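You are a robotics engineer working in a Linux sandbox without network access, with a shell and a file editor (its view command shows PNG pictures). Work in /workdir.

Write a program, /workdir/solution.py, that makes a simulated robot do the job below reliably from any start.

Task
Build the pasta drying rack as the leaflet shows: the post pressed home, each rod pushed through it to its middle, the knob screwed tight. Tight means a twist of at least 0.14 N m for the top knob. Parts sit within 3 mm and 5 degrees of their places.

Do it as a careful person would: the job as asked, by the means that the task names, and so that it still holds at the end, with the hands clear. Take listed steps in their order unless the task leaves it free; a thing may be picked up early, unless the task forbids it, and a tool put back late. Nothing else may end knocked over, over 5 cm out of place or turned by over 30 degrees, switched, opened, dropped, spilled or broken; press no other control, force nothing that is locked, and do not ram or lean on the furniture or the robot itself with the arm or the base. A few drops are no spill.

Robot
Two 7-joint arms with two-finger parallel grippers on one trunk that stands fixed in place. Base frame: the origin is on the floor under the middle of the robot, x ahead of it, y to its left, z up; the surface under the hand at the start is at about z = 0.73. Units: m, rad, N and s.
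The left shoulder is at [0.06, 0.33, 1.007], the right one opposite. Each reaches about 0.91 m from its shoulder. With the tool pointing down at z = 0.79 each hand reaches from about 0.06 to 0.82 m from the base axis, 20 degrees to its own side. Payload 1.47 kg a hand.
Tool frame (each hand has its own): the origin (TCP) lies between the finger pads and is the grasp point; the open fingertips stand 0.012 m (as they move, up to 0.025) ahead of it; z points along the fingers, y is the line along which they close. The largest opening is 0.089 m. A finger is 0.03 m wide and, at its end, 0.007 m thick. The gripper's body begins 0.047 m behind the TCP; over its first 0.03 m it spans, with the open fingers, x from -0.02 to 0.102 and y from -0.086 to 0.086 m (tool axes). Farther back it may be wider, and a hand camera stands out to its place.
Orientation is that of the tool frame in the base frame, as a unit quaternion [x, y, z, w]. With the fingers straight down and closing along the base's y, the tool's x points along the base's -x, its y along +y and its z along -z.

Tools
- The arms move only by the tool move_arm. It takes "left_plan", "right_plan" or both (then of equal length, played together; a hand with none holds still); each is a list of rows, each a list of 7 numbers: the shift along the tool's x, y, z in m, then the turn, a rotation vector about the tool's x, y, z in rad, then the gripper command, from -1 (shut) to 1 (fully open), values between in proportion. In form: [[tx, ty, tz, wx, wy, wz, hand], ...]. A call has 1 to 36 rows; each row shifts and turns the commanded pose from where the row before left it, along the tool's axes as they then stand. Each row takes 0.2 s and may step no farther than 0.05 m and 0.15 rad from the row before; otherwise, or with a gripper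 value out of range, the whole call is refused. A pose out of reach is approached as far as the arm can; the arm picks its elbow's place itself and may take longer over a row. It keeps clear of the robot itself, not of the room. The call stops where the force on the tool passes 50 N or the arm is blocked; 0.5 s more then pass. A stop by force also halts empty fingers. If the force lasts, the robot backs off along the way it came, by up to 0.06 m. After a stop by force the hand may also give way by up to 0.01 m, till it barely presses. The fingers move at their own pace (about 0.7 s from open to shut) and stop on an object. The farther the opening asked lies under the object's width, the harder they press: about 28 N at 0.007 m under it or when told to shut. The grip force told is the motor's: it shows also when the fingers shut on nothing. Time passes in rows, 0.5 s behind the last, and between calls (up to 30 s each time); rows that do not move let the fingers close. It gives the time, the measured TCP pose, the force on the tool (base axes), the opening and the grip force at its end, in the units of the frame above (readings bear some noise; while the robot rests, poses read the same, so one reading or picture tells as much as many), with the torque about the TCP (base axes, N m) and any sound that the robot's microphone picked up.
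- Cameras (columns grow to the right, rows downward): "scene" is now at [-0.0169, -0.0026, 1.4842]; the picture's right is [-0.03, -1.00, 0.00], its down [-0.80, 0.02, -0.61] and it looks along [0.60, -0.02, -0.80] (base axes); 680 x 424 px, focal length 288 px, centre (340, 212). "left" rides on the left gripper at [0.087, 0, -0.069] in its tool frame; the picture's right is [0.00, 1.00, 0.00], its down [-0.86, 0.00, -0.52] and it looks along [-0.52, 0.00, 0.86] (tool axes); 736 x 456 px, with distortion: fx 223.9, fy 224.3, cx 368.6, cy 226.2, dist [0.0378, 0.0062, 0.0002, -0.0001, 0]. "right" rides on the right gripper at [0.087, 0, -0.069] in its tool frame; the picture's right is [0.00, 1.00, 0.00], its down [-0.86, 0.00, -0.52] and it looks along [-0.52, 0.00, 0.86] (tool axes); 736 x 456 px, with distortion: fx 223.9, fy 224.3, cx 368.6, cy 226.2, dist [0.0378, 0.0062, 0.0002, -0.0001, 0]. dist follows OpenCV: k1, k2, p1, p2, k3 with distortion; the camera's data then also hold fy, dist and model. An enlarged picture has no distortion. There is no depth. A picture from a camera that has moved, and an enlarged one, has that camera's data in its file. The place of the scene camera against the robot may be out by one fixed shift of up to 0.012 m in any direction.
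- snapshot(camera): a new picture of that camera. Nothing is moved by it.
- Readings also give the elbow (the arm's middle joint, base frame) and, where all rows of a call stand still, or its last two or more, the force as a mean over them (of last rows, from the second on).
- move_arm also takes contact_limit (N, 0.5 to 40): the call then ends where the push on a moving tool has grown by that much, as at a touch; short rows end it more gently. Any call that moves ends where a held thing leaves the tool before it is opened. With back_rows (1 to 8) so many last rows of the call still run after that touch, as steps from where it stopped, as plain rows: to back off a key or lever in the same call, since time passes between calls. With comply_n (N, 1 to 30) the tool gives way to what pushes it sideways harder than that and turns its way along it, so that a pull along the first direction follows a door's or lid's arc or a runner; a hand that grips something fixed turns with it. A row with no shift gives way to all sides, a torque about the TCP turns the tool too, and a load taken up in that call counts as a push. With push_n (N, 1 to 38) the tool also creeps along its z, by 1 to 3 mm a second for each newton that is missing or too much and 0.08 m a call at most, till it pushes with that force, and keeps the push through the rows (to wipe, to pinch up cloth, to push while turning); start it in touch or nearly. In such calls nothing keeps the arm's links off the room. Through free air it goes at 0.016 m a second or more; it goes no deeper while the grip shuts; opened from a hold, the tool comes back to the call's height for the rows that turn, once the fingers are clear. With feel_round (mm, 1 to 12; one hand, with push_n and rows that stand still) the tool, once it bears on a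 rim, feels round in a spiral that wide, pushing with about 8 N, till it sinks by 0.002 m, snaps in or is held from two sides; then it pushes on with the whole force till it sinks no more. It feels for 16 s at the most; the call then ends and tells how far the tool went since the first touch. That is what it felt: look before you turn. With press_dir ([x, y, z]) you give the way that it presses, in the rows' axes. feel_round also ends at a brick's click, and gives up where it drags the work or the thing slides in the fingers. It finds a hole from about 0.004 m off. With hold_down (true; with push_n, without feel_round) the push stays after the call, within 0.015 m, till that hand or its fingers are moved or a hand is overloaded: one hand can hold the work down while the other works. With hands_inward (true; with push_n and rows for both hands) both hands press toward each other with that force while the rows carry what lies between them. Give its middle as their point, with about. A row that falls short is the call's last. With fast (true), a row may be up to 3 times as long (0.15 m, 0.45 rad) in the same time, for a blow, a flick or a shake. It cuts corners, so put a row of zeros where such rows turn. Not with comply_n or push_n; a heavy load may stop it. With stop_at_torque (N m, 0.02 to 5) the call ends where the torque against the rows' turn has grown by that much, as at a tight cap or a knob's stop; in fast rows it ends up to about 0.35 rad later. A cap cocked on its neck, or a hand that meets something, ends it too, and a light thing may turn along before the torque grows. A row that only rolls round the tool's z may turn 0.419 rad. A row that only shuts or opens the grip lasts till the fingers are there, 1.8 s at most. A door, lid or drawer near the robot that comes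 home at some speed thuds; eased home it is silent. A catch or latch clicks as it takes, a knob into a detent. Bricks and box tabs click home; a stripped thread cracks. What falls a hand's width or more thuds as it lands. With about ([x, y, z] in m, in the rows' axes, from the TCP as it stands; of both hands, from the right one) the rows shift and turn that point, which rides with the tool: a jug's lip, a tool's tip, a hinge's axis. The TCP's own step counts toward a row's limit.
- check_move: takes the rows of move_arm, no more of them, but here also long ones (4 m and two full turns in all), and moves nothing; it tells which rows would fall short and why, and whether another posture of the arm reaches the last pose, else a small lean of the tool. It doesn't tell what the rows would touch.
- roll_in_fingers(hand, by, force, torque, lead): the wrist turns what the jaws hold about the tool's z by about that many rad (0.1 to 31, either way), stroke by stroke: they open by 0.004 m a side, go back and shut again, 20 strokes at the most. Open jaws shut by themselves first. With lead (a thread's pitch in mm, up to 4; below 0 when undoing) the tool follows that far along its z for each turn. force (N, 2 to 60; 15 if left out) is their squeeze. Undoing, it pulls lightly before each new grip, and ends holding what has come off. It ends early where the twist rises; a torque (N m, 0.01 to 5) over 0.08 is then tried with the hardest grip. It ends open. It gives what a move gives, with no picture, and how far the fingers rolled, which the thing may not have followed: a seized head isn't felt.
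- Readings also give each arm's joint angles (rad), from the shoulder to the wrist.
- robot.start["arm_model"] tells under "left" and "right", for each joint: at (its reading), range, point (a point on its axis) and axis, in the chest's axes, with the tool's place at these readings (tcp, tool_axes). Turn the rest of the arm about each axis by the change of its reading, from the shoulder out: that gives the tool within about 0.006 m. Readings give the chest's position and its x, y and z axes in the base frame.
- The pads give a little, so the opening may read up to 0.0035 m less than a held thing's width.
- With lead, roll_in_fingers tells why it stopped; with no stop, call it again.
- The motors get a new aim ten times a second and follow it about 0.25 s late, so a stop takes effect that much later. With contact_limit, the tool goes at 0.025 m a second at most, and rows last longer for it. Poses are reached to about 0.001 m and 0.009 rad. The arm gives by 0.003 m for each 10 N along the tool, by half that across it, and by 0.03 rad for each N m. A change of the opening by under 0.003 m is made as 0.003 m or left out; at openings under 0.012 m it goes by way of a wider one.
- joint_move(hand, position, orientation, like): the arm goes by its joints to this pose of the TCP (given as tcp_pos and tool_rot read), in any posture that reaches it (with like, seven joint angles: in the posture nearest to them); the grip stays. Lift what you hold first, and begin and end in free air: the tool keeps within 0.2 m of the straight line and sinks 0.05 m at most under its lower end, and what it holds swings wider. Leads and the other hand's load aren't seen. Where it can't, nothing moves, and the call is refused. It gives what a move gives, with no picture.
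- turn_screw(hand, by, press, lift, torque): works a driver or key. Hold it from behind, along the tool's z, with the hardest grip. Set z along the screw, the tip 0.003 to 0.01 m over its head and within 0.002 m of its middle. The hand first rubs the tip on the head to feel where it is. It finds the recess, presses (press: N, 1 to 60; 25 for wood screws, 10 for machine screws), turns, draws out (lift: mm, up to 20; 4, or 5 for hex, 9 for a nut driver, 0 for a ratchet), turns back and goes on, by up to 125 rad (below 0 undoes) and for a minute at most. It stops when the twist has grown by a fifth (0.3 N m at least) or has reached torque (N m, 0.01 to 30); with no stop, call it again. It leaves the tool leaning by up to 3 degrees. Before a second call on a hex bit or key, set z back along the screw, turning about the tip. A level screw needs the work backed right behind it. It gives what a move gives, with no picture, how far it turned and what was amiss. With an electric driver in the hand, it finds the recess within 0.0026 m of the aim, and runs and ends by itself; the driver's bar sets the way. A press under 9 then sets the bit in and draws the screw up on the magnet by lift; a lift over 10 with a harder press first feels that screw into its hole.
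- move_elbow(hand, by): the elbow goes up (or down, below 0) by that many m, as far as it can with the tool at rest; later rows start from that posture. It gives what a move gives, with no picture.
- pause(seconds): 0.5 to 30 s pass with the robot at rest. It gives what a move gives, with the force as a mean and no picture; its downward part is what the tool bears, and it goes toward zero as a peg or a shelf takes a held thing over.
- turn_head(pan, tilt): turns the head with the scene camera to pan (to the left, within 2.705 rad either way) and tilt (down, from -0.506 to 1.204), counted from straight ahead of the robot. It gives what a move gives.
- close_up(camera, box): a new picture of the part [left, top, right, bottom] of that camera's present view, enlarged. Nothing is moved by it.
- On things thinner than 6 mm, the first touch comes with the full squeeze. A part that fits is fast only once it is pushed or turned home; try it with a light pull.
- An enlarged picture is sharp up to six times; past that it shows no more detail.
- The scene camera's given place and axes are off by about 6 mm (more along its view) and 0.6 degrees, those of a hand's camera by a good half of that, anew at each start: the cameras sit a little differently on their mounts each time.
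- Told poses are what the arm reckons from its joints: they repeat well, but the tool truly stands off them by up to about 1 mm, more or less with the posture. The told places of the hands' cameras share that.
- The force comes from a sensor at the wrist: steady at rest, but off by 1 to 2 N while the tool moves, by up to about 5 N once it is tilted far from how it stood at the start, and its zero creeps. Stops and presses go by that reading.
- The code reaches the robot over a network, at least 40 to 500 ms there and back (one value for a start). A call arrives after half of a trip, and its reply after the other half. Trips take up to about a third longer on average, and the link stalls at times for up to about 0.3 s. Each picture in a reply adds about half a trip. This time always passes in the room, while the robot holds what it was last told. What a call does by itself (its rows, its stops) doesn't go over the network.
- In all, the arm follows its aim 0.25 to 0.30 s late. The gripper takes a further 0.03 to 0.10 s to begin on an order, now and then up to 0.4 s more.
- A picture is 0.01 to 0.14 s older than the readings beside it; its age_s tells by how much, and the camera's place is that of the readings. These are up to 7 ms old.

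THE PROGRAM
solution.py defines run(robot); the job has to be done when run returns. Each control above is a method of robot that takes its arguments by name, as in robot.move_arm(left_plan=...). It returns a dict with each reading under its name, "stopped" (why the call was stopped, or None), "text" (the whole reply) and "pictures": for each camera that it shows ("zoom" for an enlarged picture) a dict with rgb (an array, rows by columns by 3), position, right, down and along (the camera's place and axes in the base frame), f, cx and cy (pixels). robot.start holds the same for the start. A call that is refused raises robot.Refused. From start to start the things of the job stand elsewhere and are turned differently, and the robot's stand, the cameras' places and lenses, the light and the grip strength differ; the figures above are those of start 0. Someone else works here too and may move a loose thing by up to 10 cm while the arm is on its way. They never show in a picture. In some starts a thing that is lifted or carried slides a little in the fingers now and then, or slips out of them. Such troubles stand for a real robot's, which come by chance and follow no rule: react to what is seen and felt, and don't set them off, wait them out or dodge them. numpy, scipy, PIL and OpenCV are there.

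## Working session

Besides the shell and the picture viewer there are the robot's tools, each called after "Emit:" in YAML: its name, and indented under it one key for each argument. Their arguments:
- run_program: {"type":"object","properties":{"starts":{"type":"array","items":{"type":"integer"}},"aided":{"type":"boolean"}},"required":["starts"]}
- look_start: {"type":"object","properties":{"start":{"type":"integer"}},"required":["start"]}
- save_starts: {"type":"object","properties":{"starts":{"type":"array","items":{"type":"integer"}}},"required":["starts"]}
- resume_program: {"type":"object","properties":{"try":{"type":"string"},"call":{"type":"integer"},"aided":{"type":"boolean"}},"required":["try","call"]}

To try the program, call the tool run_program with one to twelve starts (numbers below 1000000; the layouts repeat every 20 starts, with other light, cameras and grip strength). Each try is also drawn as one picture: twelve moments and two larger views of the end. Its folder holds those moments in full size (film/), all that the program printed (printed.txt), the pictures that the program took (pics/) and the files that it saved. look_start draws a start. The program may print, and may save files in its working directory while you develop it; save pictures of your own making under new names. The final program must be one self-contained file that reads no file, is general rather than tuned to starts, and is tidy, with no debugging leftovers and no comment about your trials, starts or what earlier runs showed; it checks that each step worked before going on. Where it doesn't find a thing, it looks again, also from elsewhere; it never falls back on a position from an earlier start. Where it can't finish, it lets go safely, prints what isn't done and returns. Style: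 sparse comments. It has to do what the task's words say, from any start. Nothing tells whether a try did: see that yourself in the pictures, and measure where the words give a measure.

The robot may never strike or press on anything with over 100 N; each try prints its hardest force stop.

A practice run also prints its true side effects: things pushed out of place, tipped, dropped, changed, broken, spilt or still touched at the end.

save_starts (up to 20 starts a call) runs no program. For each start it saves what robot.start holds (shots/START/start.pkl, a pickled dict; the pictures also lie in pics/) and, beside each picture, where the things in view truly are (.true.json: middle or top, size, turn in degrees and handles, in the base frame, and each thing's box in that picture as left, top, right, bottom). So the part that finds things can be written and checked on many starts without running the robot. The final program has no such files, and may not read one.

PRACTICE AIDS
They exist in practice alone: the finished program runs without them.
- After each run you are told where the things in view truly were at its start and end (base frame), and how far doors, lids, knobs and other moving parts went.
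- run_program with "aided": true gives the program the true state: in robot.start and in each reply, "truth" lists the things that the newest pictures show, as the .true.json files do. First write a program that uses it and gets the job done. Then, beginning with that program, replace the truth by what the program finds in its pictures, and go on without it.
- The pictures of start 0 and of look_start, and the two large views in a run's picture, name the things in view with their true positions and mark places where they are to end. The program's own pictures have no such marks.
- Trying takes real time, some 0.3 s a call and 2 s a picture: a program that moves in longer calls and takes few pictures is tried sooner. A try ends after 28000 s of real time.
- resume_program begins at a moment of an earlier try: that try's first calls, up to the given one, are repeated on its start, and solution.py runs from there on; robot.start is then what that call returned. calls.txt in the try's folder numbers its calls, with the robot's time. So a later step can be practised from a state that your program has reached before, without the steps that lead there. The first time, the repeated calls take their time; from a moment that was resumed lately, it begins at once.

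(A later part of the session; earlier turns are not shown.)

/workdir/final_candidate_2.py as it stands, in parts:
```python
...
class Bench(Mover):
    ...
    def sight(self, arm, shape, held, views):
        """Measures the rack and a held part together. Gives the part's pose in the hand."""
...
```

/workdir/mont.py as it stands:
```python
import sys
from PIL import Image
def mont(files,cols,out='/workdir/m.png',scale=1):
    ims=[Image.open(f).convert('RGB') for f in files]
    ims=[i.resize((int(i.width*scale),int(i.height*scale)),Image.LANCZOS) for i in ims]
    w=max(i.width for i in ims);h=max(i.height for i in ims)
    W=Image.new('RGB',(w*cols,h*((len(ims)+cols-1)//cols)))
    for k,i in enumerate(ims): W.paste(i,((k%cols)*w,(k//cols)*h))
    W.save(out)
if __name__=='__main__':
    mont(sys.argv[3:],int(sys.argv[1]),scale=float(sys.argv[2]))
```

```bash
cd /workdir && cat dev/p2_vision.py; sed -n 1,159p dev/p2_shapes.py
```

```text
class Frame:
    """A pose to be estimated, with how far it may lie from its first guess (own axes)."""

    def __init__(self, T, shift=0.0, turn=0.0):
        self.T, self.prior = T.copy(), T.copy()
        self.slack = np.r_[np.broadcast_to(shift, 3), np.broadcast_to(turn, 3)].astype(float)

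    def restart(self, shift=0.0, turn=0.0):
        """Takes the present estimate as the first guess."""
        self.__init__(self.T, shift, turn)
        return self


def chain(frames):
    T = np.eye(4)
    for frame in frames:
        T = T @ frame.T
    return T


def colours(rgb):
    log = np.log(cv2.GaussianBlur(rgb.astype(np.float32), (0, 0), 0.8) + 4)
    red, yellow = log[..., 0] - log[..., 1], log[..., 1] - log[..., 2]
    return np.dstack([log.mean(2), red - yellow, red + yellow])


def table_colour(rgb):
    """Brightness, hue and saturation of the bare table, the largest wooden area in view."""
    c = colours(rgb).reshape(-1, 3)
    c = c[c[:, 0] > 3.8]
    return np.median(c[c[:, 2] > np.percentile(c[:, 2], 93) - 0.15], axis=0)


def ramp(x, a, b):
    return np.clip((x - a) / (b - a), 0, 1)


def sample(image, uv):
    uv = uv.astype(np.float32)
    flat = uv.reshape(-1, uv.shape[-2], 2)
    out = cv2.remap(image, flat[..., 0], flat[..., 1], cv2.INTER_LINEAR, borderMode=cv2.BORDER_REPLICATE)
    return out.reshape(uv.shape[:-1] + image.shape[2:])


class View:
    """An undistorted picture, the frames that place its camera, what is wood in it and what blocks the sight."""

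    def __init__(self, pic, frames, table, clutter=()):
        self.frames, self.clutter = frames, list(clutter)
        self.f, self.centre = pic["f"], np.array([pic["cx"], pic["cy"]])
        self.size = np.array(pic["rgb"].shape[1::-1])
        self.rgb = cv2.GaussianBlur(pic["rgb"].astype(np.float32), (0, 0), 0.7)
        bright, hue, sat = np.moveaxis(colours(pic["rgb"]) - table.astype(np.float32), 2, 0)
        wood = ramp(sat, -0.26, -0.16)
        dark = ramp(hue + 0.12 * np.clip(sat - 0.05, 0, 0.4) + 0.04 * np.clip(-bright - 0.3, 0, 0.7), 0.025, 0.06)
        self.maps = {"dark": wood * dark, "pale": wood * ramp(-hue, 0.035, 0.07), "wood": wood, "bright": bright}

    def project(self, X):
        c = carry(inv(chain(self.frames)), X)
        depth = np.maximum(c[..., 2], 1e-3)
        return self.centre + self.f * c[..., :2] / depth[..., None], depth

    def shows(self, uv, border=2):
        return np.all((uv > border) & (uv < self.size - 1 - border), axis=-1)


class Body:
    def __init__(self, shape, *frames):
        self.shape, self.frames = shape, frames

    @property
    def T(self):
        return chain(self.frames)


def hidden(X, eye, bodies):
    """Which of the points X can't be seen from eye."""
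    ray = eye - X
    length = norm(ray, axis=1, keepdims=True)
    out = np.zeros(len(X), bool)
    for body in bodies:
        back = inv(body.T)
        start, way = carry(back, X), (ray / length) @ back[:3, :3].T
        low, high = body.shape.box
        with np.errstate(divide="ignore", invalid="ignore"):
            t = np.stack([(low - start) / way, (high - start) / way])
        near = np.maximum(np.nanmax(t.min(0), axis=1), 1.5 * MM)
        far = np.minimum(np.nanmin(t.max(0), axis=1), length[:, 0] - 0.02)
        k = np.flatnonzero((far > near) & ~out)
        t = near[k, None] + (far - near)[k, None] * np.linspace(0.02, 0.98, 20)
        out[k] = body.shape.inside(start[k, None] + t[..., None] * way[k, None]).any(1)
    return out


def in_line(X, eye, bodies):
    """Which of the points X have one of the bodies before or behind them."""
    return hidden(X + 0.4 * unit(X - eye), eye, bodies)


def find_edges(view, body, blockers, reach, rough):
    """Looks across the body's expected edges, within reach (m), for the real ones."""
    T, eye = body.T, chain(view.frames)[:3, 3]
    P, along, outward, outline = body.shape.edges(carry(inv(T), eye))
    X = carry(T, P)
    uv, depth = view.project(X)
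    keep = view.shows(uv, 4) & (depth > 0.03) & (outline | (not rough))
    keep[keep] = ~hidden(X[keep], eye, blockers)
    if rough:
        alike = [other for other in blockers if other is not body and other.shape.wood == body.shape.wood]
        keep[keep] = ~in_line(X[keep], eye, alike)
    tangent = view.project(X + along @ T[:3, :3].T * 1e-4)[0] - uv
    keep &= norm(tangent, axis=1) > 0.1e-4 * view.f / depth
    if keep.sum() < 3:
        return None
    P, X, uv, depth, tangent = P[keep], X[keep], uv[keep], depth[keep], unit(tangent[keep])
    normal = tangent[:, ::-1] * [1, -1]
    side = view.project(X + outward[keep] @ T[:3, :3].T * 1e-4)[0] - uv
    normal *= np.where(np.sum(side * normal, 1) < 0, -1, 1)[:, None]
    scale = view.f / depth
    span = np.maximum(reach * scale, 2.5)
    stride = np.maximum(span / 12, 0.5)
    across = np.arange(-18, 19) * stride[:, None]
    breadth = np.clip(0.5 * MM * scale, 0.7, 2.0)[:, None, None] * np.linspace(-1.5, 1.5, 5)[:, None]
    spots = (uv[:, None, None] + breadth[..., None] * tangent[:, None, None]
             + across[:, None, :, None] * normal[:, None, None])
    if rough:
        line = sample(view.maps[body.shape.wood], spots).mean(1)
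        total = np.cumsum(line, axis=1)
        mean = (total[:, 4:] - total[:, :-4]) / 4
        score = np.pad(mean[:, :-5] - mean[:, 5:], ((0, 0), (5, 4)))
        least = 0.3
    else:
        line = sample(view.rgb, spots).mean(1)
        change = np.pad(line[:, 2:] - line[:, :-2], ((0, 0), (1, 1), (0, 0))) / (2 * stride[:, None, None])
        tone = unit(line + 4)
        shade = np.sum(change * tone, 2)
        tint = norm(change - shade[..., None] * tone, axis=2)
        score = np.hypot(shade, 3 * tint) / (norm(line.mean(1), axis=1, keepdims=True) + 20)
        least = 0.012
    peak = (score >= np.roll(score, 1, 1)) & (score > np.roll(score, -1, 1))
    peak &= (np.abs(across) <= span[:, None]) & view.shows(spots[:, 2])
    best = np.argmax(score * peak * np.exp(-0.7 * (across / span[:, None]) ** 2), axis=1).clip(1, 35)
    k = np.arange(len(best))
    a, b, c = score[k, best - 1], score[k, best], score[k, best + 1]
    offset = across[k, best] + stride * np.clip(0.5 * (a - c) / np.minimum(a - 2 * b + c, -1e-9), -1, 1)
    weight = peak[k, best] * ramp(b, least, 2.5 * least) * ramp(sample(view.maps["wood"], spots[:, 2]).max(1), 0.1, 0.4)
    return {"P": P, "uv": uv + offset[:, None] * normal, "normal": normal, "weight": weight, "scale": scale}


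def residuals(view, body, edges):
    X = carry(body.T, edges["P"])
    uv, depth = view.project(X)
    return np.sum((uv - edges["uv"]) * edges["normal"], axis=1), X, uv, depth


def improve(found, free, noise):
    """One robust Gauss-Newton step on all free frames."""
    slot = {id(frame): 6 * i for i, frame in enumerate(free)}
    slack = np.maximum(np.concatenate([frame.slack for frame in free]), 1e-6)
    drift = [inv(frame.prior) @ frame.T for frame in free]
    H = np.diag(slack ** -2)
    g = np.concatenate([np.r_[D[:3, 3], rotvec(D[:3, :3])] for D in drift]) / slack ** 2
    for view, body, edges in found:
        r, X, uv, depth = residuals(view, body, edges)
        n = edges["normal"]
        pull = np.column_stack([n * view.f, -np.sum(n * (uv - view.centre), 1)]) / depth[:, None]
        pull = pull @ chain(view.frames)[:3, :3].T
        J = np.zeros((len(r), len(g)))
        for frames, sign in ((body.frames, 1), (view.frames, -1)):
            T = np.eye(4)
            for frame in frames:
                T = T @ frame.T
                if id(frame) in slot:
                    twist = np.hstack([pull @ T[:3, :3], np.cross(X - T[:3, 3], pull) @ T[:3, :3]])
                    J[:, slot[id(frame)]:slot[id(frame)] + 6] += sign * twist
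        sigma = np.hypot(0.5, noise * edges["scale"])
        w = edges["weight"] / (1 + (r / sigma / 1.5) ** 2) ** 2 / (2 * sigma) ** 2
        H += J.T @ (J * w[:, None])
        g += J.T @ (w * r)
    step = -slack * np.linalg.solve(H * np.outer(slack, slack), g * slack)
    for frame in free:
        s = step[slot[id(frame)]:][:6]
        frame.T = frame.T @ pose(s[:3], rot(s[3:]))


def fit(scenes, reach=8 * MM):
    """Fits bodies to pictures, from within reach (m) of their poses; scenes holds (view, bodies)."""
    frames = [f for view, bodies in scenes for part in [view, *bodies] for f in part.frames]
    free = list({id(f): f for f in frames if f.slack.any()}.values())
    stages = [(r, True) for r in reach * 0.6 ** np.r_[0, np.arange(8)] if r > 2 * MM]
    stages += [(r * MM, False) for r in (1.6, 1.2, 0.9, 0.7)]
    for span, rough in stages:
        found = [(view, body, find_edges(view, body, bodies + view.clutter, span, rough))
                 for view, bodies in scenes for body in bodies]
        found = [item for item in found if item[2]]
        for noise in (0.6, 0.35, 0.2):
            improve(found, free, noise * span)


def match(view, body, others=()):
    """The share of the body's expected edges that the view shows in their places."""
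    edges = find_edges(view, body, [body, *others, *view.clutter], 0.7 * MM, False)
    if not edges:
        return 0.0
    met = np.abs(residuals(view, body, edges)[0]) < np.hypot(1.0, 0.5 * MM * edges["scale"])
    return np.sum(met & (edges["weight"] > 0.3)) / (len(met) + 6)


def line_samples(a, b, n1, n2, gap):
    """Points on a straight edge between two faces with normals n1 and n2."""
    a, b = np.asarray(a, float), np.asarray(b, float)
    n = max(2, int(norm(b - a) / gap))
    P = a + (b - a) * ((np.arange(n) + 0.7) / (n + 0.4))[:, None]
    return np.stack(np.broadcast_arrays(P, unit(b - a), unit(n1), unit(n2)), 1)


def ring_samples(radius, z, slope1, slope2, n):
    """Points on a circle round z between two faces; slopes are the normals' elevations."""
    radial = toward((np.arange(n) + 0.5) * 2 * PI / n)
    normals = [radial * np.cos(s) + EZ * np.sin(s) for s in (slope1, slope2)]
    return np.stack([radial * radius + EZ * z, np.cross(EZ, radial), *normals], 1)


def facing(samples, eye):
    P, along, n1, n2 = np.moveaxis(samples, 1, 0)
    a, b = np.sum(unit(eye - P) * n1, 1), np.sum(unit(eye - P) * n2, 1)
    seen = (np.maximum(a, b) > 0.08) & (np.abs(a) + np.abs(b) > 0.1)
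    return P[seen], along[seen], (n1 + n2)[seen], (np.minimum(a, b) < 0)[seen]


def limbs(radius, heights, eye):
    """The two outlines of a cylinder round z."""
    half = np.arccos(min(radius / max(norm(eye[:2]), 1e-6), 1))
    radial = np.repeat(toward(heading(eye) + np.array([half, -half])), len(heights), axis=0)
    P = radial * radius + EZ * np.tile(heights, 2)[:, None]
    return P, 0 * P + EZ, radial, np.ones(len(P), bool)


def joined(*parts):
    return [np.concatenate(columns) for columns in zip(*parts)]


class Foot:
    """A half-lapped foot: x along it, z up from the middle of its sole."""
    wood = "dark"

    def __init__(self, notch_on_top):
        self.notch_on_top = notch_on_top
        L, W, H = FOOT
        self.box = np.array([[-L, -W, 0], [L, W, H]])
        if notch_on_top:
            half = [(L, 0), (L, FOOT_END), (FOOT_FLAT, H), (NOTCH + BEVEL, H), (NOTCH, H - BEVEL), (NOTCH, H / 2)]
            rims, (a, b) = [(H / 2, EZ), (0, -EZ)], MORTISE
        else:
            half = [(NOTCH, H / 2), (NOTCH, 0), (L, 0), (L, FOOT_END), (FOOT_FLAT, H)]
            rims, (b, a) = [(H, EZ), (H / 2, -EZ)], MORTISE
        corners = np.array([(x, 0, z) for x, z in half] + [(-x, 0, z) for x, z in half[::-1]])
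        normals = unit(np.cross(np.roll(corners, -1, 0) - corners, -EY))
        parts = []
        for i, c in enumerate(corners):
            following = corners[(i + 1) % len(corners)]
            if norm(following - c) > 0.01:
                parts += [line_samples(c + s * W * EY, following + s * W * EY, normals[i], s * EY, 0.005) for s in (1, -1)]
            concave = abs(abs(c[0]) - NOTCH) + abs(c[2] - H / 2) < 1e-6
            if normals[i] @ normals[i - 1] < 0.5 and not concave:
                parts.append(line_samples(c - W * EY, c + W * EY, normals[i], normals[i - 1], 0.003))
        for s, (rim, face) in product((1, -1), rims):
            parts.append(line_samples((s * a, -b, rim), (s * a, b, rim), face, face, 0.0015))
            parts.append(line_samples((-a, s * b, rim), (a, s * b, rim), face, face, 0.0015))
        self.samples = np.concatenate(parts)

    def edges(self, eye):
        P, along, outward, outline = facing(self.samples, eye)
        return P, along, outward, outline & (np.abs(P[:, 0]) > NOTCH + 2 * MM)

    def inside(self, P):
        x, y, z = np.abs(P[..., 0]), np.abs(P[..., 1]), P[..., 2]
        top = np.interp(x, [FOOT_FLAT, FOOT[0]], [FOOT[2], FOOT_END])
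        notch = (x < NOTCH + 0.3 * MM) & ((z > FOOT[2] / 2 - 0.3 * MM) == self.notch_on_top)
        a, b = MORTISE if self.notch_on_top else MORTISE[::-1]
        return (z < top - 0.2 * MM) & (z > 0) & (x < FOOT[0]) & (y < FOOT[1] - 0.2 * MM) & ~notch & ~((x < a) & (y < b))


class Post:
    """The post: z up from its shoulder, x along the wide side of its tenon."""
    wood = "pale"

    def __init__(self):
        R = POST_RADIUS
        self.box = np.array([[-R, -R, -TENON[2]], [R, R, POST_HEIGHT]])
        a, b, depth = TENON
        parts = [ring_samples(R, 0, 0, -PI / 2, 36), ring_samples(R, POST_HEIGHT, 0, PI / 2, 36)]
        for s in (1, -1):
            parts += [line_samples((s * a, t * b, -2 * MM), (s * a, t * b, 4 * MM - depth), s * EX, t * EY, 0.0015) for t in (1, -1)]
            parts.append(line_samples((TENON_BEVEL - a, s * b, -depth), (a - TENON_BEVEL, s * b, -depth), s * EY, -EZ, 0.0015))
        self.samples = np.concatenate(parts)
        t = (np.arange(20) + 0.5) * 2 * PI / 20
        side, up = HOLE_RADIUS * np.cos(t), HOLE_RADIUS * np.sin(t)
        out = np.sqrt(R ** 2 - side ** 2)
        rim = np.column_stack([out, side, up])
        rim = np.stack([rim, unit(np.column_stack([side * up / out, -up, side])), unit(rim * [1, 1, 0]), -unit(rim * [0, 1, 1])], 1)
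        self.rims = np.concatenate([rim @ rot(EZ * (angle + flip)).T + np.outer([1, 0, 0, 0], EZ * height)
                                    for height, angle in PLAIN_HOLES for flip in (0, PI)])

    def edges(self, eye):
        rims = self.rims[np.sum(unit(eye - self.rims[:, 0]) * self.rims[:, 2], 1) > 0.15]
        return joined(facing(self.samples, eye), limbs(POST_RADIUS, np.arange(0.003, POST_HEIGHT, 0.004), eye),
                      (rims[:, 0], rims[:, 1], rims[:, 3], np.zeros(len(rims), bool)))

    def inside(self, P):
        tenon = np.all(np.abs(P) < np.subtract(TENON, 0.2 * MM), axis=-1)
        return tenon | (norm(P[..., :2], axis=-1) < POST_RADIUS - 0.3 * MM) & (P[..., 2] > 0)


class Turned:
    """A round part about z with a cylinder as its second-lowest stretch; profile holds (radius, z)."""

    def __init__(self, wood, profile, gap):
        self.wood, self.profile, self.gap = wood, np.array(profile), gap
        r, z = self.profile.T
        self.box = np.array([[-r.max(), -r.max(), z[0]], [r.max(), r.max(), z[-1]]])
        slopes = np.r_[-PI / 2, np.arctan2(-np.diff(r), np.diff(z)), PI / 2]
        self.rings = [ring_samples(r[i], z[i], slopes[i], slopes[i + 1], int(r[i] / 0.00035)) for i in range(len(r))]

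    def edges(self, eye):
        parts = [facing(ring, eye) for ring in self.rings]
        parts[1:-1] = [[column[part[3]] for column in part] for part in parts[1:-1]]
        (radius, low), (_, high) = self.profile[1:3]
        return joined(*parts, limbs(radius, np.arange(low + self.gap / 2, high, self.gap), eye))

    def inside(self, P):
        r, z = self.profile.T
        return norm(P[..., :2], axis=-1) < np.interp(P[..., 2], z, r, 0, 0) - 0.3 * MM


class Gripper:
    """What a gripper hides, in its tool frame."""
    wood = None
    box = np.array([[-0.05, -0.09, -0.3], [0.05, 0.09, 0.027]])

    def __init__(self, opening):
        self.half = opening / 2
        self.tip = fingertip(opening)

    def inside(self, P):
        x, y, z = np.abs(P[..., 0]), np.abs(P[..., 1]) - self.half, P[..., 2] - self.tip
        finger = (x < 0.017) & (y > -0.0003) & (y < 0.012 + 0.6 * np.clip(-z - 0.01, 0, 0.06)) & (z < 0.002)
        return finger | (P[..., 2] < -0.045) & (x < 0.032 + 0.3 * (-0.045 - P[..., 2])) & (np.abs(P[..., 1]) < 0.06)


class Link:
    """What a link of an arm hides, z along it."""
    wood, radius = None, 0.06

    def __init__(self, length):
        self.length = length
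        self.box = np.array([[0, 0, 0], [0, 0, length]]) + [[-self.radius], [self.radius]]

    def inside(self, P):
        return norm(P - EZ * np.clip(P[..., 2:], 0, self.length), axis=-1) < self.radius


def fingertip(opening):
    """How far the fingertips stand ahead of the TCP."""
    return 0.025 - 0.013 * (opening / FULL_OPENING) ** 2
```

```bash
cd /workdir && sed -n 595,650p runs/043_start260/calls.txt | cut -c1-220; cat dev/cp.py; python3 dev/cp.py runs/043_start260 612 618 619 631 644 645; cat dev/x10.py; cat dev/x7.py; cat dev/dbg1.py
```

```text
595 985.9 s check_move
596 987.7 s move_arm
597 987.9 s close_up
598 991.4 s move_arm
599 992.9 s move_arm
600 994.1 s move_arm
601 995.3 s move_arm
602 996.5 s move_arm
603 996.7 s check_move
604 1003.7 s move_arm
605 1006.8 s move_arm
606 1007.0 s close_up
607 1007.3 s close_up
608 1007.7 s close_up
609 1010.1 s move_arm
610 1010.3 s close_up
611 1010.7 s close_up
612 1011.0 s close_up
613 1014.1 s move_arm
614 1019.3 s move_arm
615 1020.8 s move_arm
616 1022.0 s move_arm
617 1025.0 s move_arm
618 1025.2 s close_up
619 1025.6 s close_up
620 1027.4 s pause
621 1028.6 s move_arm
622 1029.8 s move_arm
623 1030.0 s check_move
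624 1033.9 s move_arm
625 1037.7 s joint_move
626 1038.9 s pause
627 1040.5 s move_arm
628 1041.7 s move_arm
629 1041.9 s check_move
630 1045.1 s move_arm
631 1045.3 s close_up
632 1046.8 s pause
633 1047.1 s check_move
634 1050.8 s move_arm
635 1054.3 s move_arm
636 1055.3 s move_arm
637 1056.7 s move_arm
638 1058.0 s move_arm
639 1059.4 s move_arm
640 1061.0 s move_arm
641 1061.2 s close_up
642 1061.8 s check_move
643 1065.8 s move_arm
644 1066.0 s close_up
645 1066.3 s close_up
646 1068.2 s pause
647 1069.4 s move_arm
648 1070.7 s move_arm
649 1071.0 s check_move
650 1074.8 s move_arm
import sys,glob
def pics(d):
    fs=sorted(glob.glob(d+'/pics/*_zoom.png'),key=lambda f:int(f.split('/')[-1].split('_')[0]))
    calls=[int(l.split()[0]) for l in open(d+'/calls.txt') if 'close_up' in l]
    return dict(zip(calls,fs))
if __name__=='__main__':
    P=pics(sys.argv[1]); print(' '.join(P[int(c)] for c in sys.argv[2:]))
runs/043_start260/pics/667_zoom.png runs/043_start260/pics/674_zoom.png runs/043_start260/pics/675_zoom.png runs/043_start260/pics/687_zoom.png runs/043_start260/pics/700_zoom.png runs/043_start260/pics/701_zoom.png

# practice harness: the rod nearest the rack is passed over at first; two finished rods are pushed off centre and repaired
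def _run(robot):
    job = Job(robot)
    rs = np.random.RandomState(int(abs(robot.start['left_tcp_pos'][0] * 1e4 + robot.start['pictures']['scene']['rgb'].sum())) % 100000)
    last = rs.rand() < 0.75
    print('harness: nearest rod', 'last' if last else 'passed over once')
    _spot = Bench.spot
    def spot(self, camera, shape):
        found = _spot(self, camera, shape)
        if shape is ROD and len(self.rods) < 8 and (last or not self.rods):
            found = sorted([T for T in found if abs(T[0, 2]) > 0.99], key=lambda T: norm(self.from_rack(T[:3, 3])))
            return found[1:] or found
        return found
    Bench.spot = spot
    _sightings = Bench.sightings
    def sightings(self, arm, shape):
        if last and shape is ROD and self.last_rod is not None:
            self.last_rod = pose(0.016 * unit(self.from_rack(self.last_rod[:3, 3]))) @ self.last_rod
        return _sightings(self, arm, shape)
    Bench.sightings = sightings
    todo = [int(rs.randint(0, 3)), int(rs.randint(3, 8))]
    print('harness: shifts', todo)
    _check = Job.check_rods
    def check(self):
        while todo:
            k = todo.pop(0)
            log('  TEST SHIFT', k)
            self.recover(); self.turn_rack(k)
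            arm, rod = self.left, self.rods[k]
            offset = self.rod_offset(k, FLAT)
            axis = chain(rod.frames[:2])
            self.straddle(axis @ hanging(offset), FLAT)
            zero = arm.force
            arm.grip(0)
            self.feed(pose(axis[:3, 2] * rs.choice([-0.004, 0.004])) @ arm.tcp, axis[:3, 2], zero)
            arm.grip(0.028)
            arm.go(rod.T @ rod_hold(ROD_HALF + 0.045, 0.008, FLAT), step=0.025)
            self.park(arm)
            if not todo: self.turn_rack(8)
        _check(self)
    Job.check_rods = check
    job.work()
# practice harness: three rods only, and the program's own hand lets parts fall on the way, to exercise the recovery
def _run(robot):
    job = Job(robot)
    HOLES[:] = [HOLES[0], HOLES[4], HOLES[8]]
    rs = np.random.RandomState(int(abs(robot.start['left_tcp_pos'][0] * 1e4 + robot.start['pictures']['scene']['rgb'].sum())) % 100000)
    todo = {ROD: [0, 1, 1], CROSS: [1], POST: [rs.rand() < 0.5], LOWER: [rs.rand() < 0.25], KNOB: [1]}
    left = {ROD: 3, CROSS: 1, POST: int(rs.rand() < 0.5), LOWER: int(rs.rand() < 0.25), KNOB: 1}
    last = [None]
    _go = Arm.go
    def go(self, *goals, **o):
        if self.load and o.get('step') == 0.025 and left[self.load.shape] and (self.load.shape is not ROD or job.rods):
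            s = self.load.shape
            if s is ROD and left[s] == 1 and len(job.rods) < 2: return _go(self, *goals, **o)
            P = self.trace(goals, 0.025, o.get('turn', 0.14))
            if len(P) > 3:
                left[s] -= 1
                n = min(rs.randint(4, 23 if s is ROD else 14), len(P))
                self.play(P[:n])
                log('  TEST DROP', NAMES[s], n, self.tcp[:3, 3])
                self.grip(self.opening + 0.012); self.grip(0)
                raise Trouble(f'test drop {NAMES[s]} row {n} at {self.tcp[:3, 3].round(2)}')
        return _go(self, *goals, **o)
    Arm.go = go
    job.work()

_n = [0]
_fit = fit
def fit(scenes, reach=8 * MM):
    _fit(scenes, reach); _last[:] = [scenes]
_last = [None]
def show(tag, scenes=None):
    scenes = scenes or _last[0]
    _n[0] += 1
    for k, (v, b) in enumerate(scenes):
        draw(v, b, f'd{_n[0]:03d}_{tag}_{k}.jpg')
    log(f'  d{_n[0]:03d}', tag, [[round(float(match(v, x, b)), 2) for x in (b if len(b) < 5 else b[:3] + b[-1:])] for v, b in scenes])
def _hook(cls, name, after):
    if not hasattr(cls, name): return
    f = getattr(cls, name)
    def g(self, *a, **k):
        try: r = f(self, *a, **k)
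        except Trouble as e:
            log('  TROUBLE in', name, e)
            if _last[0] and name in ('in_hand', 'calibrate', 'sight', 'rod_offset', 'find_rack', 'knob_gap'): show('bad_' + name)
            raise
        after(self, r, *a, **k); return r
    setattr(cls, name, g)
def _ex(self, r, arm, shape, *a):
    log('  examine', NAMES[shape], None if r is None else (six(r[0]), middle(shape, r[0])))
def _truth(self, word, near):
    t = self.robot.truth
    if t:
        c = [x['centre'] for x in t if word in x['name']]
        if c: return min(c, key=lambda p: norm(np.subtract(p, near)))
_hook(Job, 'examine', _ex)
_hook(Job, 'take', lambda self, r, arm, shape, T, goal: (log('  take', r, six(goal)), show('take' if r else 'bad_take')))
_hook(Job, 'pick', lambda self, r, *a, **k: log('  held', six(r)))
_hook(Job, 'travel', lambda self, r, arm, *c, **k: r and log('  choice', r, 'of', len(c)))
_hook(Job, 'park', lambda self, r, *a, **k: None)
_recognise = recognise
def recognise(view, shape, T, reach):
    r = _recognise(view, shape, T, reach)
    log('  recognise', NAMES[shape], 'far' if reach > 0.012 else 'hand', middle(shape, r[0]), 'axis', r[0][:3, 2].round(2), 'share %.2f' % r[1])
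    if r[1] < 0.75 or shape is KNOB:
        _n[0] += 1; draw(view, [Body(shape, Frame(r[0]))], f'd{_n[0]:03d}_rec.jpg'); log(f'  d{_n[0]:03d}')
    return r
_routes = Mover.routes
def _rts(self, arm, goal, height):
    for way in _routes(self, arm, goal, height):
        if self.post:
            P = np.array(arm.trace(way, 0.015, 0.1))
            log('  route', arm.side, 'len %.2f' % norm(np.diff(P[:, :3, 3], axis=0), axis=1).sum(), 'top %.2f' % P[:, 2, 3].max(), 'room %.3f' % self.clearance(arm, P).min())
        yield way
Mover.routes = _rts
_hook(Job, 'in_hand', lambda self, r, arm, shape, held, *a, **k: (log('  in hand', six(inv(held) @ r)), show('inhand')))
_hook(Job, 'sight', lambda self, r, arm, shape, held, *a, **k: (log('  sight: held moved', six(inv(held) @ r), 'rack', six(self.rack.T)), show('sight')))
_hook(Job, 'rod_offset', lambda self, r, k, *a: (log('  rod offset', k, six(self.rods[k].frames[2].T), 'at', self.rods[k].T[:3, 3], 'rack', six(self.rack.T), 'true', _truth(self, 'drying rod', self.rods[k].T[:3, 3])), show('offset')))
_hook(Job, 'fit_rods', lambda self, r, views, rods: len(rods) > 1 and (log('  all rods', np.array([x.frames[2].T[2, 3] * 1000 for x in rods]).round(1), np.round(r, 2)), show('rods')))
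_hook(Job, 'knob_gap', lambda self, r: (log('  knob gap', six(self.knob.frames[2].T)), show('gap')))
_hook(Job, 'find_rack', lambda self, r: (log('  find rack', six(self.rack.T)), show('rack')))
_hook(Job, 'calibrate', lambda self, r, *a: (log('  calib', six(self.rack.T), {n: six(inv(self.eyes.nominal[n]) @ m.T) for n, m in self.eyes.mount.items()}), log('  calib', [round(float(match(v, b[0])), 2) for v, b in _last[0]])))
_hook(Job, 'mate', lambda self, r, arm, home, *a, **k: log('  mate end', six(inv(home) @ arm.tcp)))
_hook(Arm, 'trim', lambda self, r, goal, *a, **k: log('  trim', six(inv(goal) @ self.tcp)))

_G = dict(LOWER=LOWER, CROSS=CROSS, POST=POST, ROD=ROD, KNOB=KNOB, Frame=Frame, Body=Body, Arm=Arm, Eyes=Eyes, Job=Job)
def save_job(job, path):
    class P(_pk.Pickler):
        def persistent_id(s, o):
            if o is job.robot: return 'robot'
            for k, v in _G.items():
                if o is v: return k
    with open(path, 'wb') as f: P(f, 4).dump(job)
def load_job(robot, path):
    class U(_pk.Unpickler):
        def persistent_load(s, k): return robot if k == 'robot' else _G[k]
    job = U(open(path, 'rb')).load()
    return job
_attempt = Job.attempt
def _att(self, name, *a):
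    i = [s[0] for s in self.steps()].index(name)
    log(f'== step {i} {name} after call {self.robot.n} cpu {_time.process_time():.0f} wall {_time.time() - _t0:.0f}')
    save_job(self, f'ck{i:02d}.pkl')
    return _attempt(self, name, *a)
Job.attempt = _att
_t0 = _time.time()
_run = run
RESUME = None
def run(robot):
    import traceback
    try:
        robot = Spy(robot)
        if RESUME:
            job = load_job(robot, f'/workdir/runs/{RESUME[0]}/ck{RESUME[1]:02d}.pkl')
            robot.n = RESUME[2]
            if len(RESUME) > 3: RESUME[3](job)
            else:
                _all = list(job.steps())
                for s in _all[RESUME[1]:]:
                    if not job.attempt(*s): break
        else: _run(robot)
        log(f'== end cpu {_time.process_time():.0f} wall {_time.time() - _t0:.0f}')
    except Exception:
        log(traceback.format_exc()); print(traceback.format_exc()[-600:])
```

```bash
cd /workdir && python3 mont.py 3 0.7 $(python3 dev/cp.py runs/043_start260 610 611 612 618 619 631); ls runs/043_start260/pics | sed -n 1,5p; ls runs/043_start260/pics | awk -F_ '$1>=665 && $1<=675'; cat dev/dbg0.py
```

```text
000_left.json
000_left.png
000_right.json
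000_right.png
000_scene.json
665_zoom.json
665_zoom.png
666_zoom.json
666_zoom.png
667_zoom.json
667_zoom.png
674_zoom.json
674_zoom.png
675_zoom.json
675_zoom.png

import pickle as _pk, time as _time
from PIL import Image as _Image
np.set_printoptions(precision=4, suppress=True, linewidth=200)
_LOG = None
def log(*a):
    global _LOG
    if _LOG is None: _LOG = open('log.txt', 'w')
    print(*a, file=_LOG); _LOG.flush()
class Spy:
    def __init__(s, r): s.r = r; s.start = r.start; s.Refused = r.Refused; s.n = 0; s.last = r.start; s.npic = 0; s.truth = r.start.get('truth')
    def __getattr__(s, name):
        f = getattr(s.r, name)
        def call(**kw):
            s.n += 1
            try: r = f(**kw)
            except s.r.Refused as e:
                log(f'#{s.n} {name} REFUSED {e}'); raise
            if r.get('truth'): s.truth = r['truth']
            if name in ('snapshot', 'close_up'):
                s.npic += 1
                log(f"#{s.n} pic{s.npic} {kw['camera']}")
            elif name == 'check_move':
                log(f'#{s.n} check', 'ok' if 'every row' in r['text'] else r['text'][:260].replace('\n', ' '), len(kw.get('left_plan', kw.get('right_plan'))))
            else:
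                s.last = r
                hs = [h for h in ('left', 'right') if h + '_plan' in kw or kw.get('hand') == h] or ['left', 'right']
                known = ('tcp_pos','tool_rot','contact_force','mean force','wrist_torque','opening','finger_force','joint angles','elbow','chest ','head pan','joints allow')
                extra = [l for l in r['text'].split('\n') if not any(k in l.split(':')[0] for k in known) and not l.startswith('t:')]
                for h in hs:
                    o = ' '.join(f'{k}={np.round(v, 2) if k in ("press_dir", "by") else v}' for k, v in kw.items() if not k.endswith('_plan') and k not in ('position', 'orientation', 'like', 'hand'))
                    extra = [e.replace('the force on the tool changed by as much as was asked; the commanded pose now lies on the row\'s line, as far along as the tool got', 'touch') for e in extra]
                    log(f"#{s.n} t={r['t']} {name if name != 'move_arm' else ''} {h[0].upper()} n={len(kw.get(h + '_plan', []))} {o or ''} p={r[h + '_tcp_pos']} F={r.get(h + '_mean force', r[h + '_contact_force'])} T={r[h + '_wrist_torque']} op={r[h + '_opening']}/{r[h + '_finger_force']} q={[round(v, 1) for v in r[h + '_joint angles']]} ey={r[h + '_elbow'][1]:.2f} {extra or ''}")
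            return r
        return call
```

View /workdir/m.png

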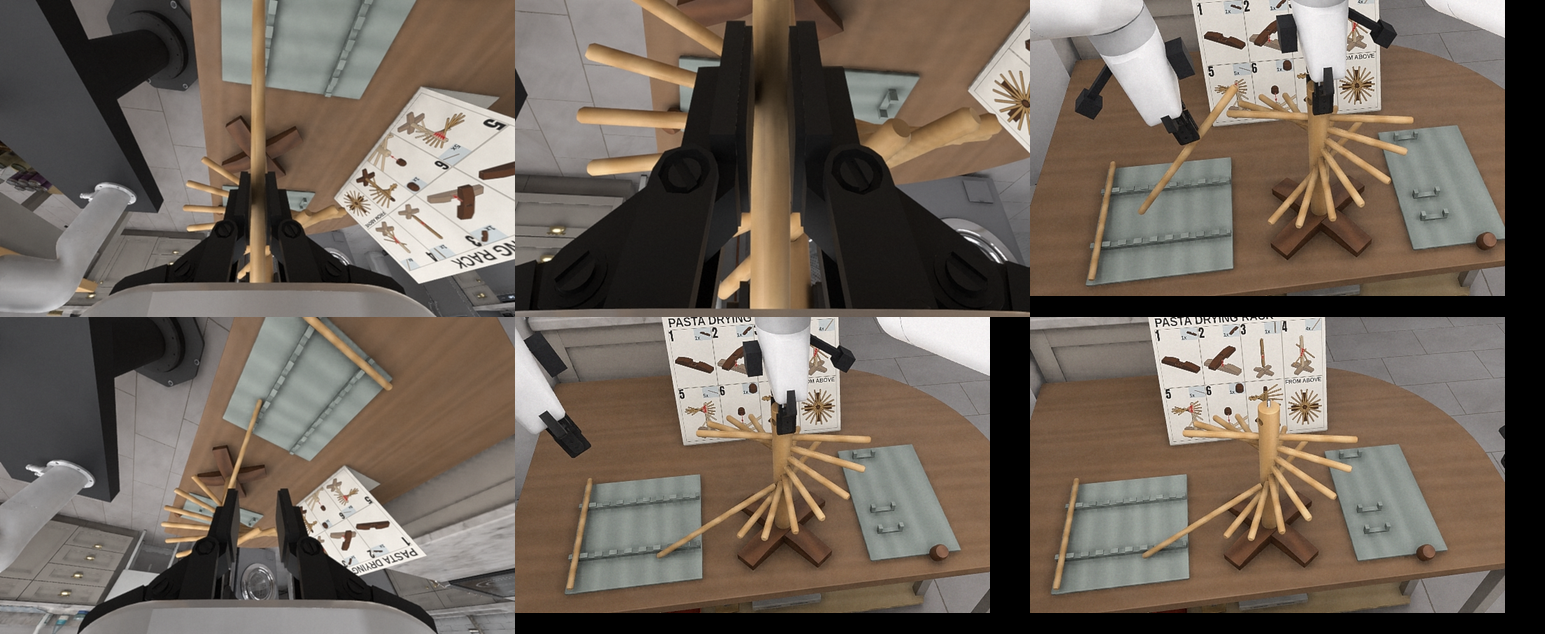

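```bash
cd /workdir && cat > solution.py <<'EOF'
def run(robot):
    keys = ("t", "left_opening", "left_finger_force", "left_contact_force", "left_wrist_torque", "stopped")
    def show(r, tag):
        print(tag, [r.get(k) for k in keys], [l for l in r["text"].splitlines() if not l.startswith(("left_", "right_", "chest", "head pan", "t:"))])
    show(robot.start, "start")
    for i in range(3):
        show(robot.move_arm(left_plan=[[-0.002, 0, 0, 0, 0, 0, -1]] + [[0, 0, 0, 0, 0, 0, -1]] * 2, contact_limit=8), "move")
    for i in range(2):
        show(robot.pause(seconds=1), "pause")
    show(robot.move_arm(left_plan=[[0, 0, 0, 0, 0, 0, -1]]), "grip")
    robot.snapshot(camera="left")
    robot.snapshot(camera="scene")
EOF
```

```text
(no output)
```

Emit:
resume_program:
  try: "043_start260"
  call: 613

```text
start 260: the program ran to its end; ended at 1023 s after 8 calls; force stops 0; side effects: pasta post is still touched; pasta rod is still touched; pasta rod does not stay where it was left; picture: runs/044_start260/film.png
truly, at the start (base frame, m): lower rack foot middle [0.62, -0.104, 0.745], turned -96.0 degrees; notched cross foot middle [0.637, -0.468, 0.751], turned 111.0 degrees; drying rod middle [0.59, 0.364, 0.754], turned 0.0 degrees; drying rod middle [0.59, 0.334, 0.754], turned 0.0 degrees; drying rod middle [0.59, 0.304, 0.754], turned 0.0 degrees; drying rod middle [0.59, 0.274, 0.754], turned 0.0 degrees; drying rod middle [0.59, 0.244, 0.754], turned 0.0 degrees; drying rod middle [0.59, 0.214, 0.754], turned 0.0 degrees; drying rod middle [0.59, 0.186, 0.754], turned 0.0 degrees; drying rod middle [0.59, 0.154, 0.754], turned 0.0 degrees; drying rod middle [0.59, 0.124, 0.754], turned 0.0 degrees; drilled post middle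 [0.608, -0.307, 0.762], turned -90.0 degrees; top knob middle [0.426, -0.388, 0.75], turned 50.0 degrees; rod board middle [0.59, 0.245, 0.741], turned -90.0 degrees; post board middle [0.605, -0.345, 0.744], turned -90.0 degrees
truly, at the end (base frame, m): lower rack foot middle [0.542, -0.074, 0.745], turned -141.0 degrees; notched cross foot middle [0.542, -0.074, 0.745], turned 40.0 degrees; drying rod middle [0.59, 0.363, 0.754], turned 0.0 degrees; drying rod middle [0.503, 0.168, 0.976], turned 97.0 degrees; drying rod middle [0.542, -0.074, 0.979], turned 59.0 degrees; drying rod middle [0.543, -0.075, 0.999], turned 79.0 degrees; drying rod middle [0.541, -0.074, 0.96], turned 38.0 degrees; drying rod middle [0.542, -0.074, 0.94], turned 18.0 degrees; drying rod middle [0.542, -0.074, 0.921], turned 1.0 degrees; drying rod middle [0.542, -0.073, 0.901], turned -20.0 degrees; drying rod middle [0.542, -0.073, 0.882], turned -41.0 degrees; drilled post middle [0.542, -0.074, 0.903], turned -141.0 degrees; top knob middle [0.426, -0.388, 0.75], turned 50.0 degrees; rod board middle [0.59, 0.244, 0.741], turned -90.0 degrees; post board middle [0.605, -0.345, 0.744], turned -90.0 degrees
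start [1014.1, 0.0112, 28.4, [0.0, -0.2, -0.2], [0.06, -0.01, 0.02], None] ["left joints allow a turn about the tool's z of: [4.887, -1.222]"]
move [1015.5, 0.0112, 27.9, [-0.2, -0.1, -0.4], [0.04, -0.04, 0.03], None] ["left joints allow a turn about the tool's z of: [4.887, -1.222]"]
move [1016.9, 0.0112, 28.0, [-0.1, -0.2, -0.2], [0.06, -0.03, 0.03], None] ["left joints allow a turn about the tool's z of: [4.887, -1.222]"]
move [1018.2, 0.0112, 28.4, [0.0, -0.1, -0.3], [0.04, -0.02, 0.02], None] ["left joints allow a turn about the tool's z of: [4.887, -1.745]"]
pause [1019.9, 0.0112, 27.6, [-0.1, 0.0, -0.3], [0.02, -0.02, 0.02], None] []
pause [1021.7, 0.0112, 27.9, [-0.1, -0.1, -0.3], [0.04, -0.02, 0.03], None] []
grip [1022.6, 0.0112, 28.0, [0.0, 0.0, -0.3], [0.03, -0.01, 0.02], None] ["left joints allow a turn about the tool's z of: [4.887, -1.745]"]
```

```bash
cd /workdir && ls runs/044_start260/pics | tail -12 && cat runs/044_start260/calls.txt | tail -20 && python3 mont.py 2 0.9 $(ls runs/044_start260/pics/*_left.png | tail -1) $(ls runs/044_start260/pics/*_scene.png | tail -1); cp final_candidate_2.py solution.py
```

```text
677_left.json
677_left.png
678_scene.json
678_scene.png
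602 996.5 s move_arm
603 996.7 s check_move
604 1003.7 s move_arm
605 1006.8 s move_arm
606 1007.0 s close_up
607 1007.3 s close_up
608 1007.7 s close_up
609 1010.1 s move_arm
610 1010.3 s close_up
611 1010.7 s close_up
612 1011.0 s close_up
613 1014.1 s move_arm
614 1015.5 s move_arm
615 1016.9 s move_arm
616 1018.2 s move_arm
617 1019.9 s pause
618 1021.7 s pause
619 1022.6 s move_arm
620 1022.9 s snapshot
621 1023.2 s snapshot
```

View /workdir/m.png

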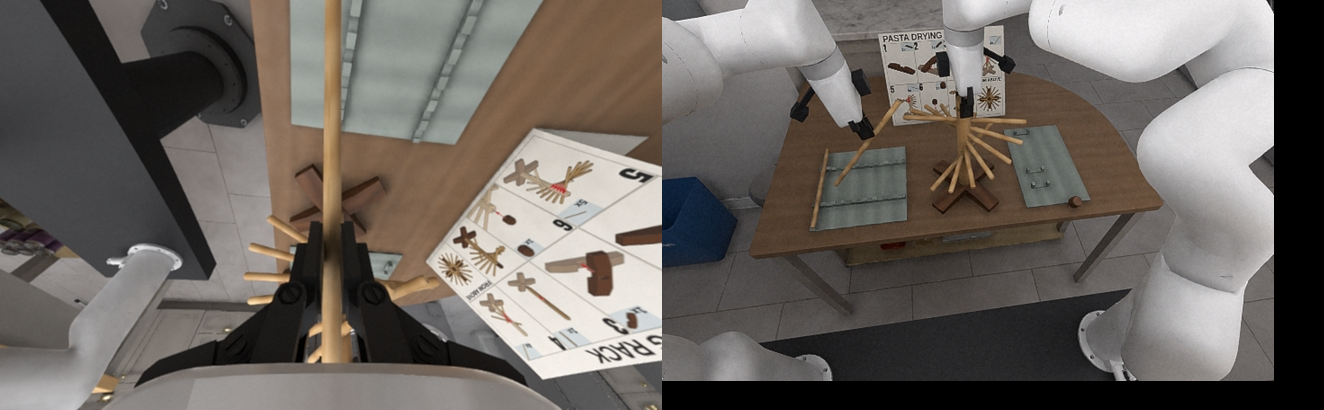

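```bash
cd /workdir
grep -n close_up runs/043_start260/calls.txt | awk '$1+0>=570 && $1+0<=612' ; sed -n 575,596p runs/043_start260/calls.txt; cat dev/t21.py | head -40
```

```text
579:579 966.8 s close_up
580:580 967.1 s close_up
586:586 976.2 s close_up
589:589 981.1 s close_up
590:590 982.3 s close_up
593:593 984.3 s close_up
594:594 985.5 s close_up
597:597 987.9 s close_up
606:606 1007.0 s close_up
607:607 1007.3 s close_up
608:608 1007.7 s close_up
610:610 1010.3 s close_up
611:611 1010.7 s close_up
612:612 1011.0 s close_up
575 961.9 s move_arm
576 963.0 s move_arm
577 965.4 s move_arm
578 966.6 s move_arm
579 966.8 s close_up
580 967.1 s close_up
581 968.7 s move_arm
582 970.5 s move_arm
583 971.9 s move_arm
584 973.6 s move_arm
585 976.0 s move_arm
586 976.2 s close_up
587 976.7 s check_move
588 980.9 s move_arm
589 981.1 s close_up
590 982.3 s close_up
591 982.7 s check_move
592 984.1 s move_arm
593 984.3 s close_up
594 985.5 s close_up
595 985.9 s check_move
596 987.7 s move_arm
import sys, json, numpy as np
sys.path[:0] = ['/workdir', '/workdir/dev']
from PIL import Image
import final_candidate_1 as S
from final_candidate_1 import *
from cp import pics
np.set_printoptions(precision=3, suppress=True, linewidth=160)
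def load(f):
    p = json.load(open(f[:-4] + '.json')); p['rgb'] = np.array(Image.open(f).convert('RGB')); return p
def view(d, f, cam):
    p = load(f)
    return View(p, [Frame(camera_pose(p), 0.5 * MM, 0.001), Frame(np.eye(4))], table_colour(load(f'{d}/pics/000_{cam}.png')['rgb']))
def table(v, shape, T, reach=10 * MM):
    def attempt(start, span, turn):
        pivot = pose(shape.box.mean(0))
        body = Body(shape, Frame(start @ pivot, 0.012, turn), Frame(inv(pivot)))
        v.frames[0].T = v.frames[0].prior.copy()
        fit([(v, [body])], span)
        return body.T, match(v, body)
    out, slack = [], [0.1, 0.08, 0.08]
    for roll in (0, PI, PI / 2, -PI / 2):
        flat = attempt(turned(shape, T, EX * roll), reach, slack)
        out.append([flat] + [attempt(turned(shape, flat[0], t), s, slack) for t, s in ((0.17 * EX, 4 * MM), (-0.17 * EX, 4 * MM), (0.17 * EY, reach), (-0.17 * EY, reach))])
    return out
if __name__ == '__main__':
    d = 'runs/038_start180'; P = pics(d)
    g = guesses(view(d, P[16], 'right'), LOWER, 0.73, np.array([0.62, -0.104, 0.745]))
    T = min(g, key=lambda T: norm(T[:2, 3] - [0.62, -0.104])); print('guess', T[:3, 3], heading(T[:3, 0]) / DEG)
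    for c in (17, 20):
        v = view(d, P[c], 'right')
        for roll, row in zip((0, 180, 90, -90), table(v, LOWER, T)):
            b = max(row, key=lambda r: r[1]); print(c, roll, np.array([r[1] for r in row]), middle(LOWER, b[0]), b[0][:3, 2])
    v = view(d, P[17], 'right'); Image.fromarray(np.hstack([load(P[17])['rgb'], np.repeat((v.maps['dark'] * 255).astype(np.uint8)[..., None], 3, 2)])).save('m.png')
```

```bash
cd /workdir && python3 mont.py 3 0.7 $(python3 dev/cp.py runs/043_start260 $(grep close_up runs/043_start260/calls.txt | awk '$1<=608{print $1}' | tail -6))
```

```text
(no output)
```

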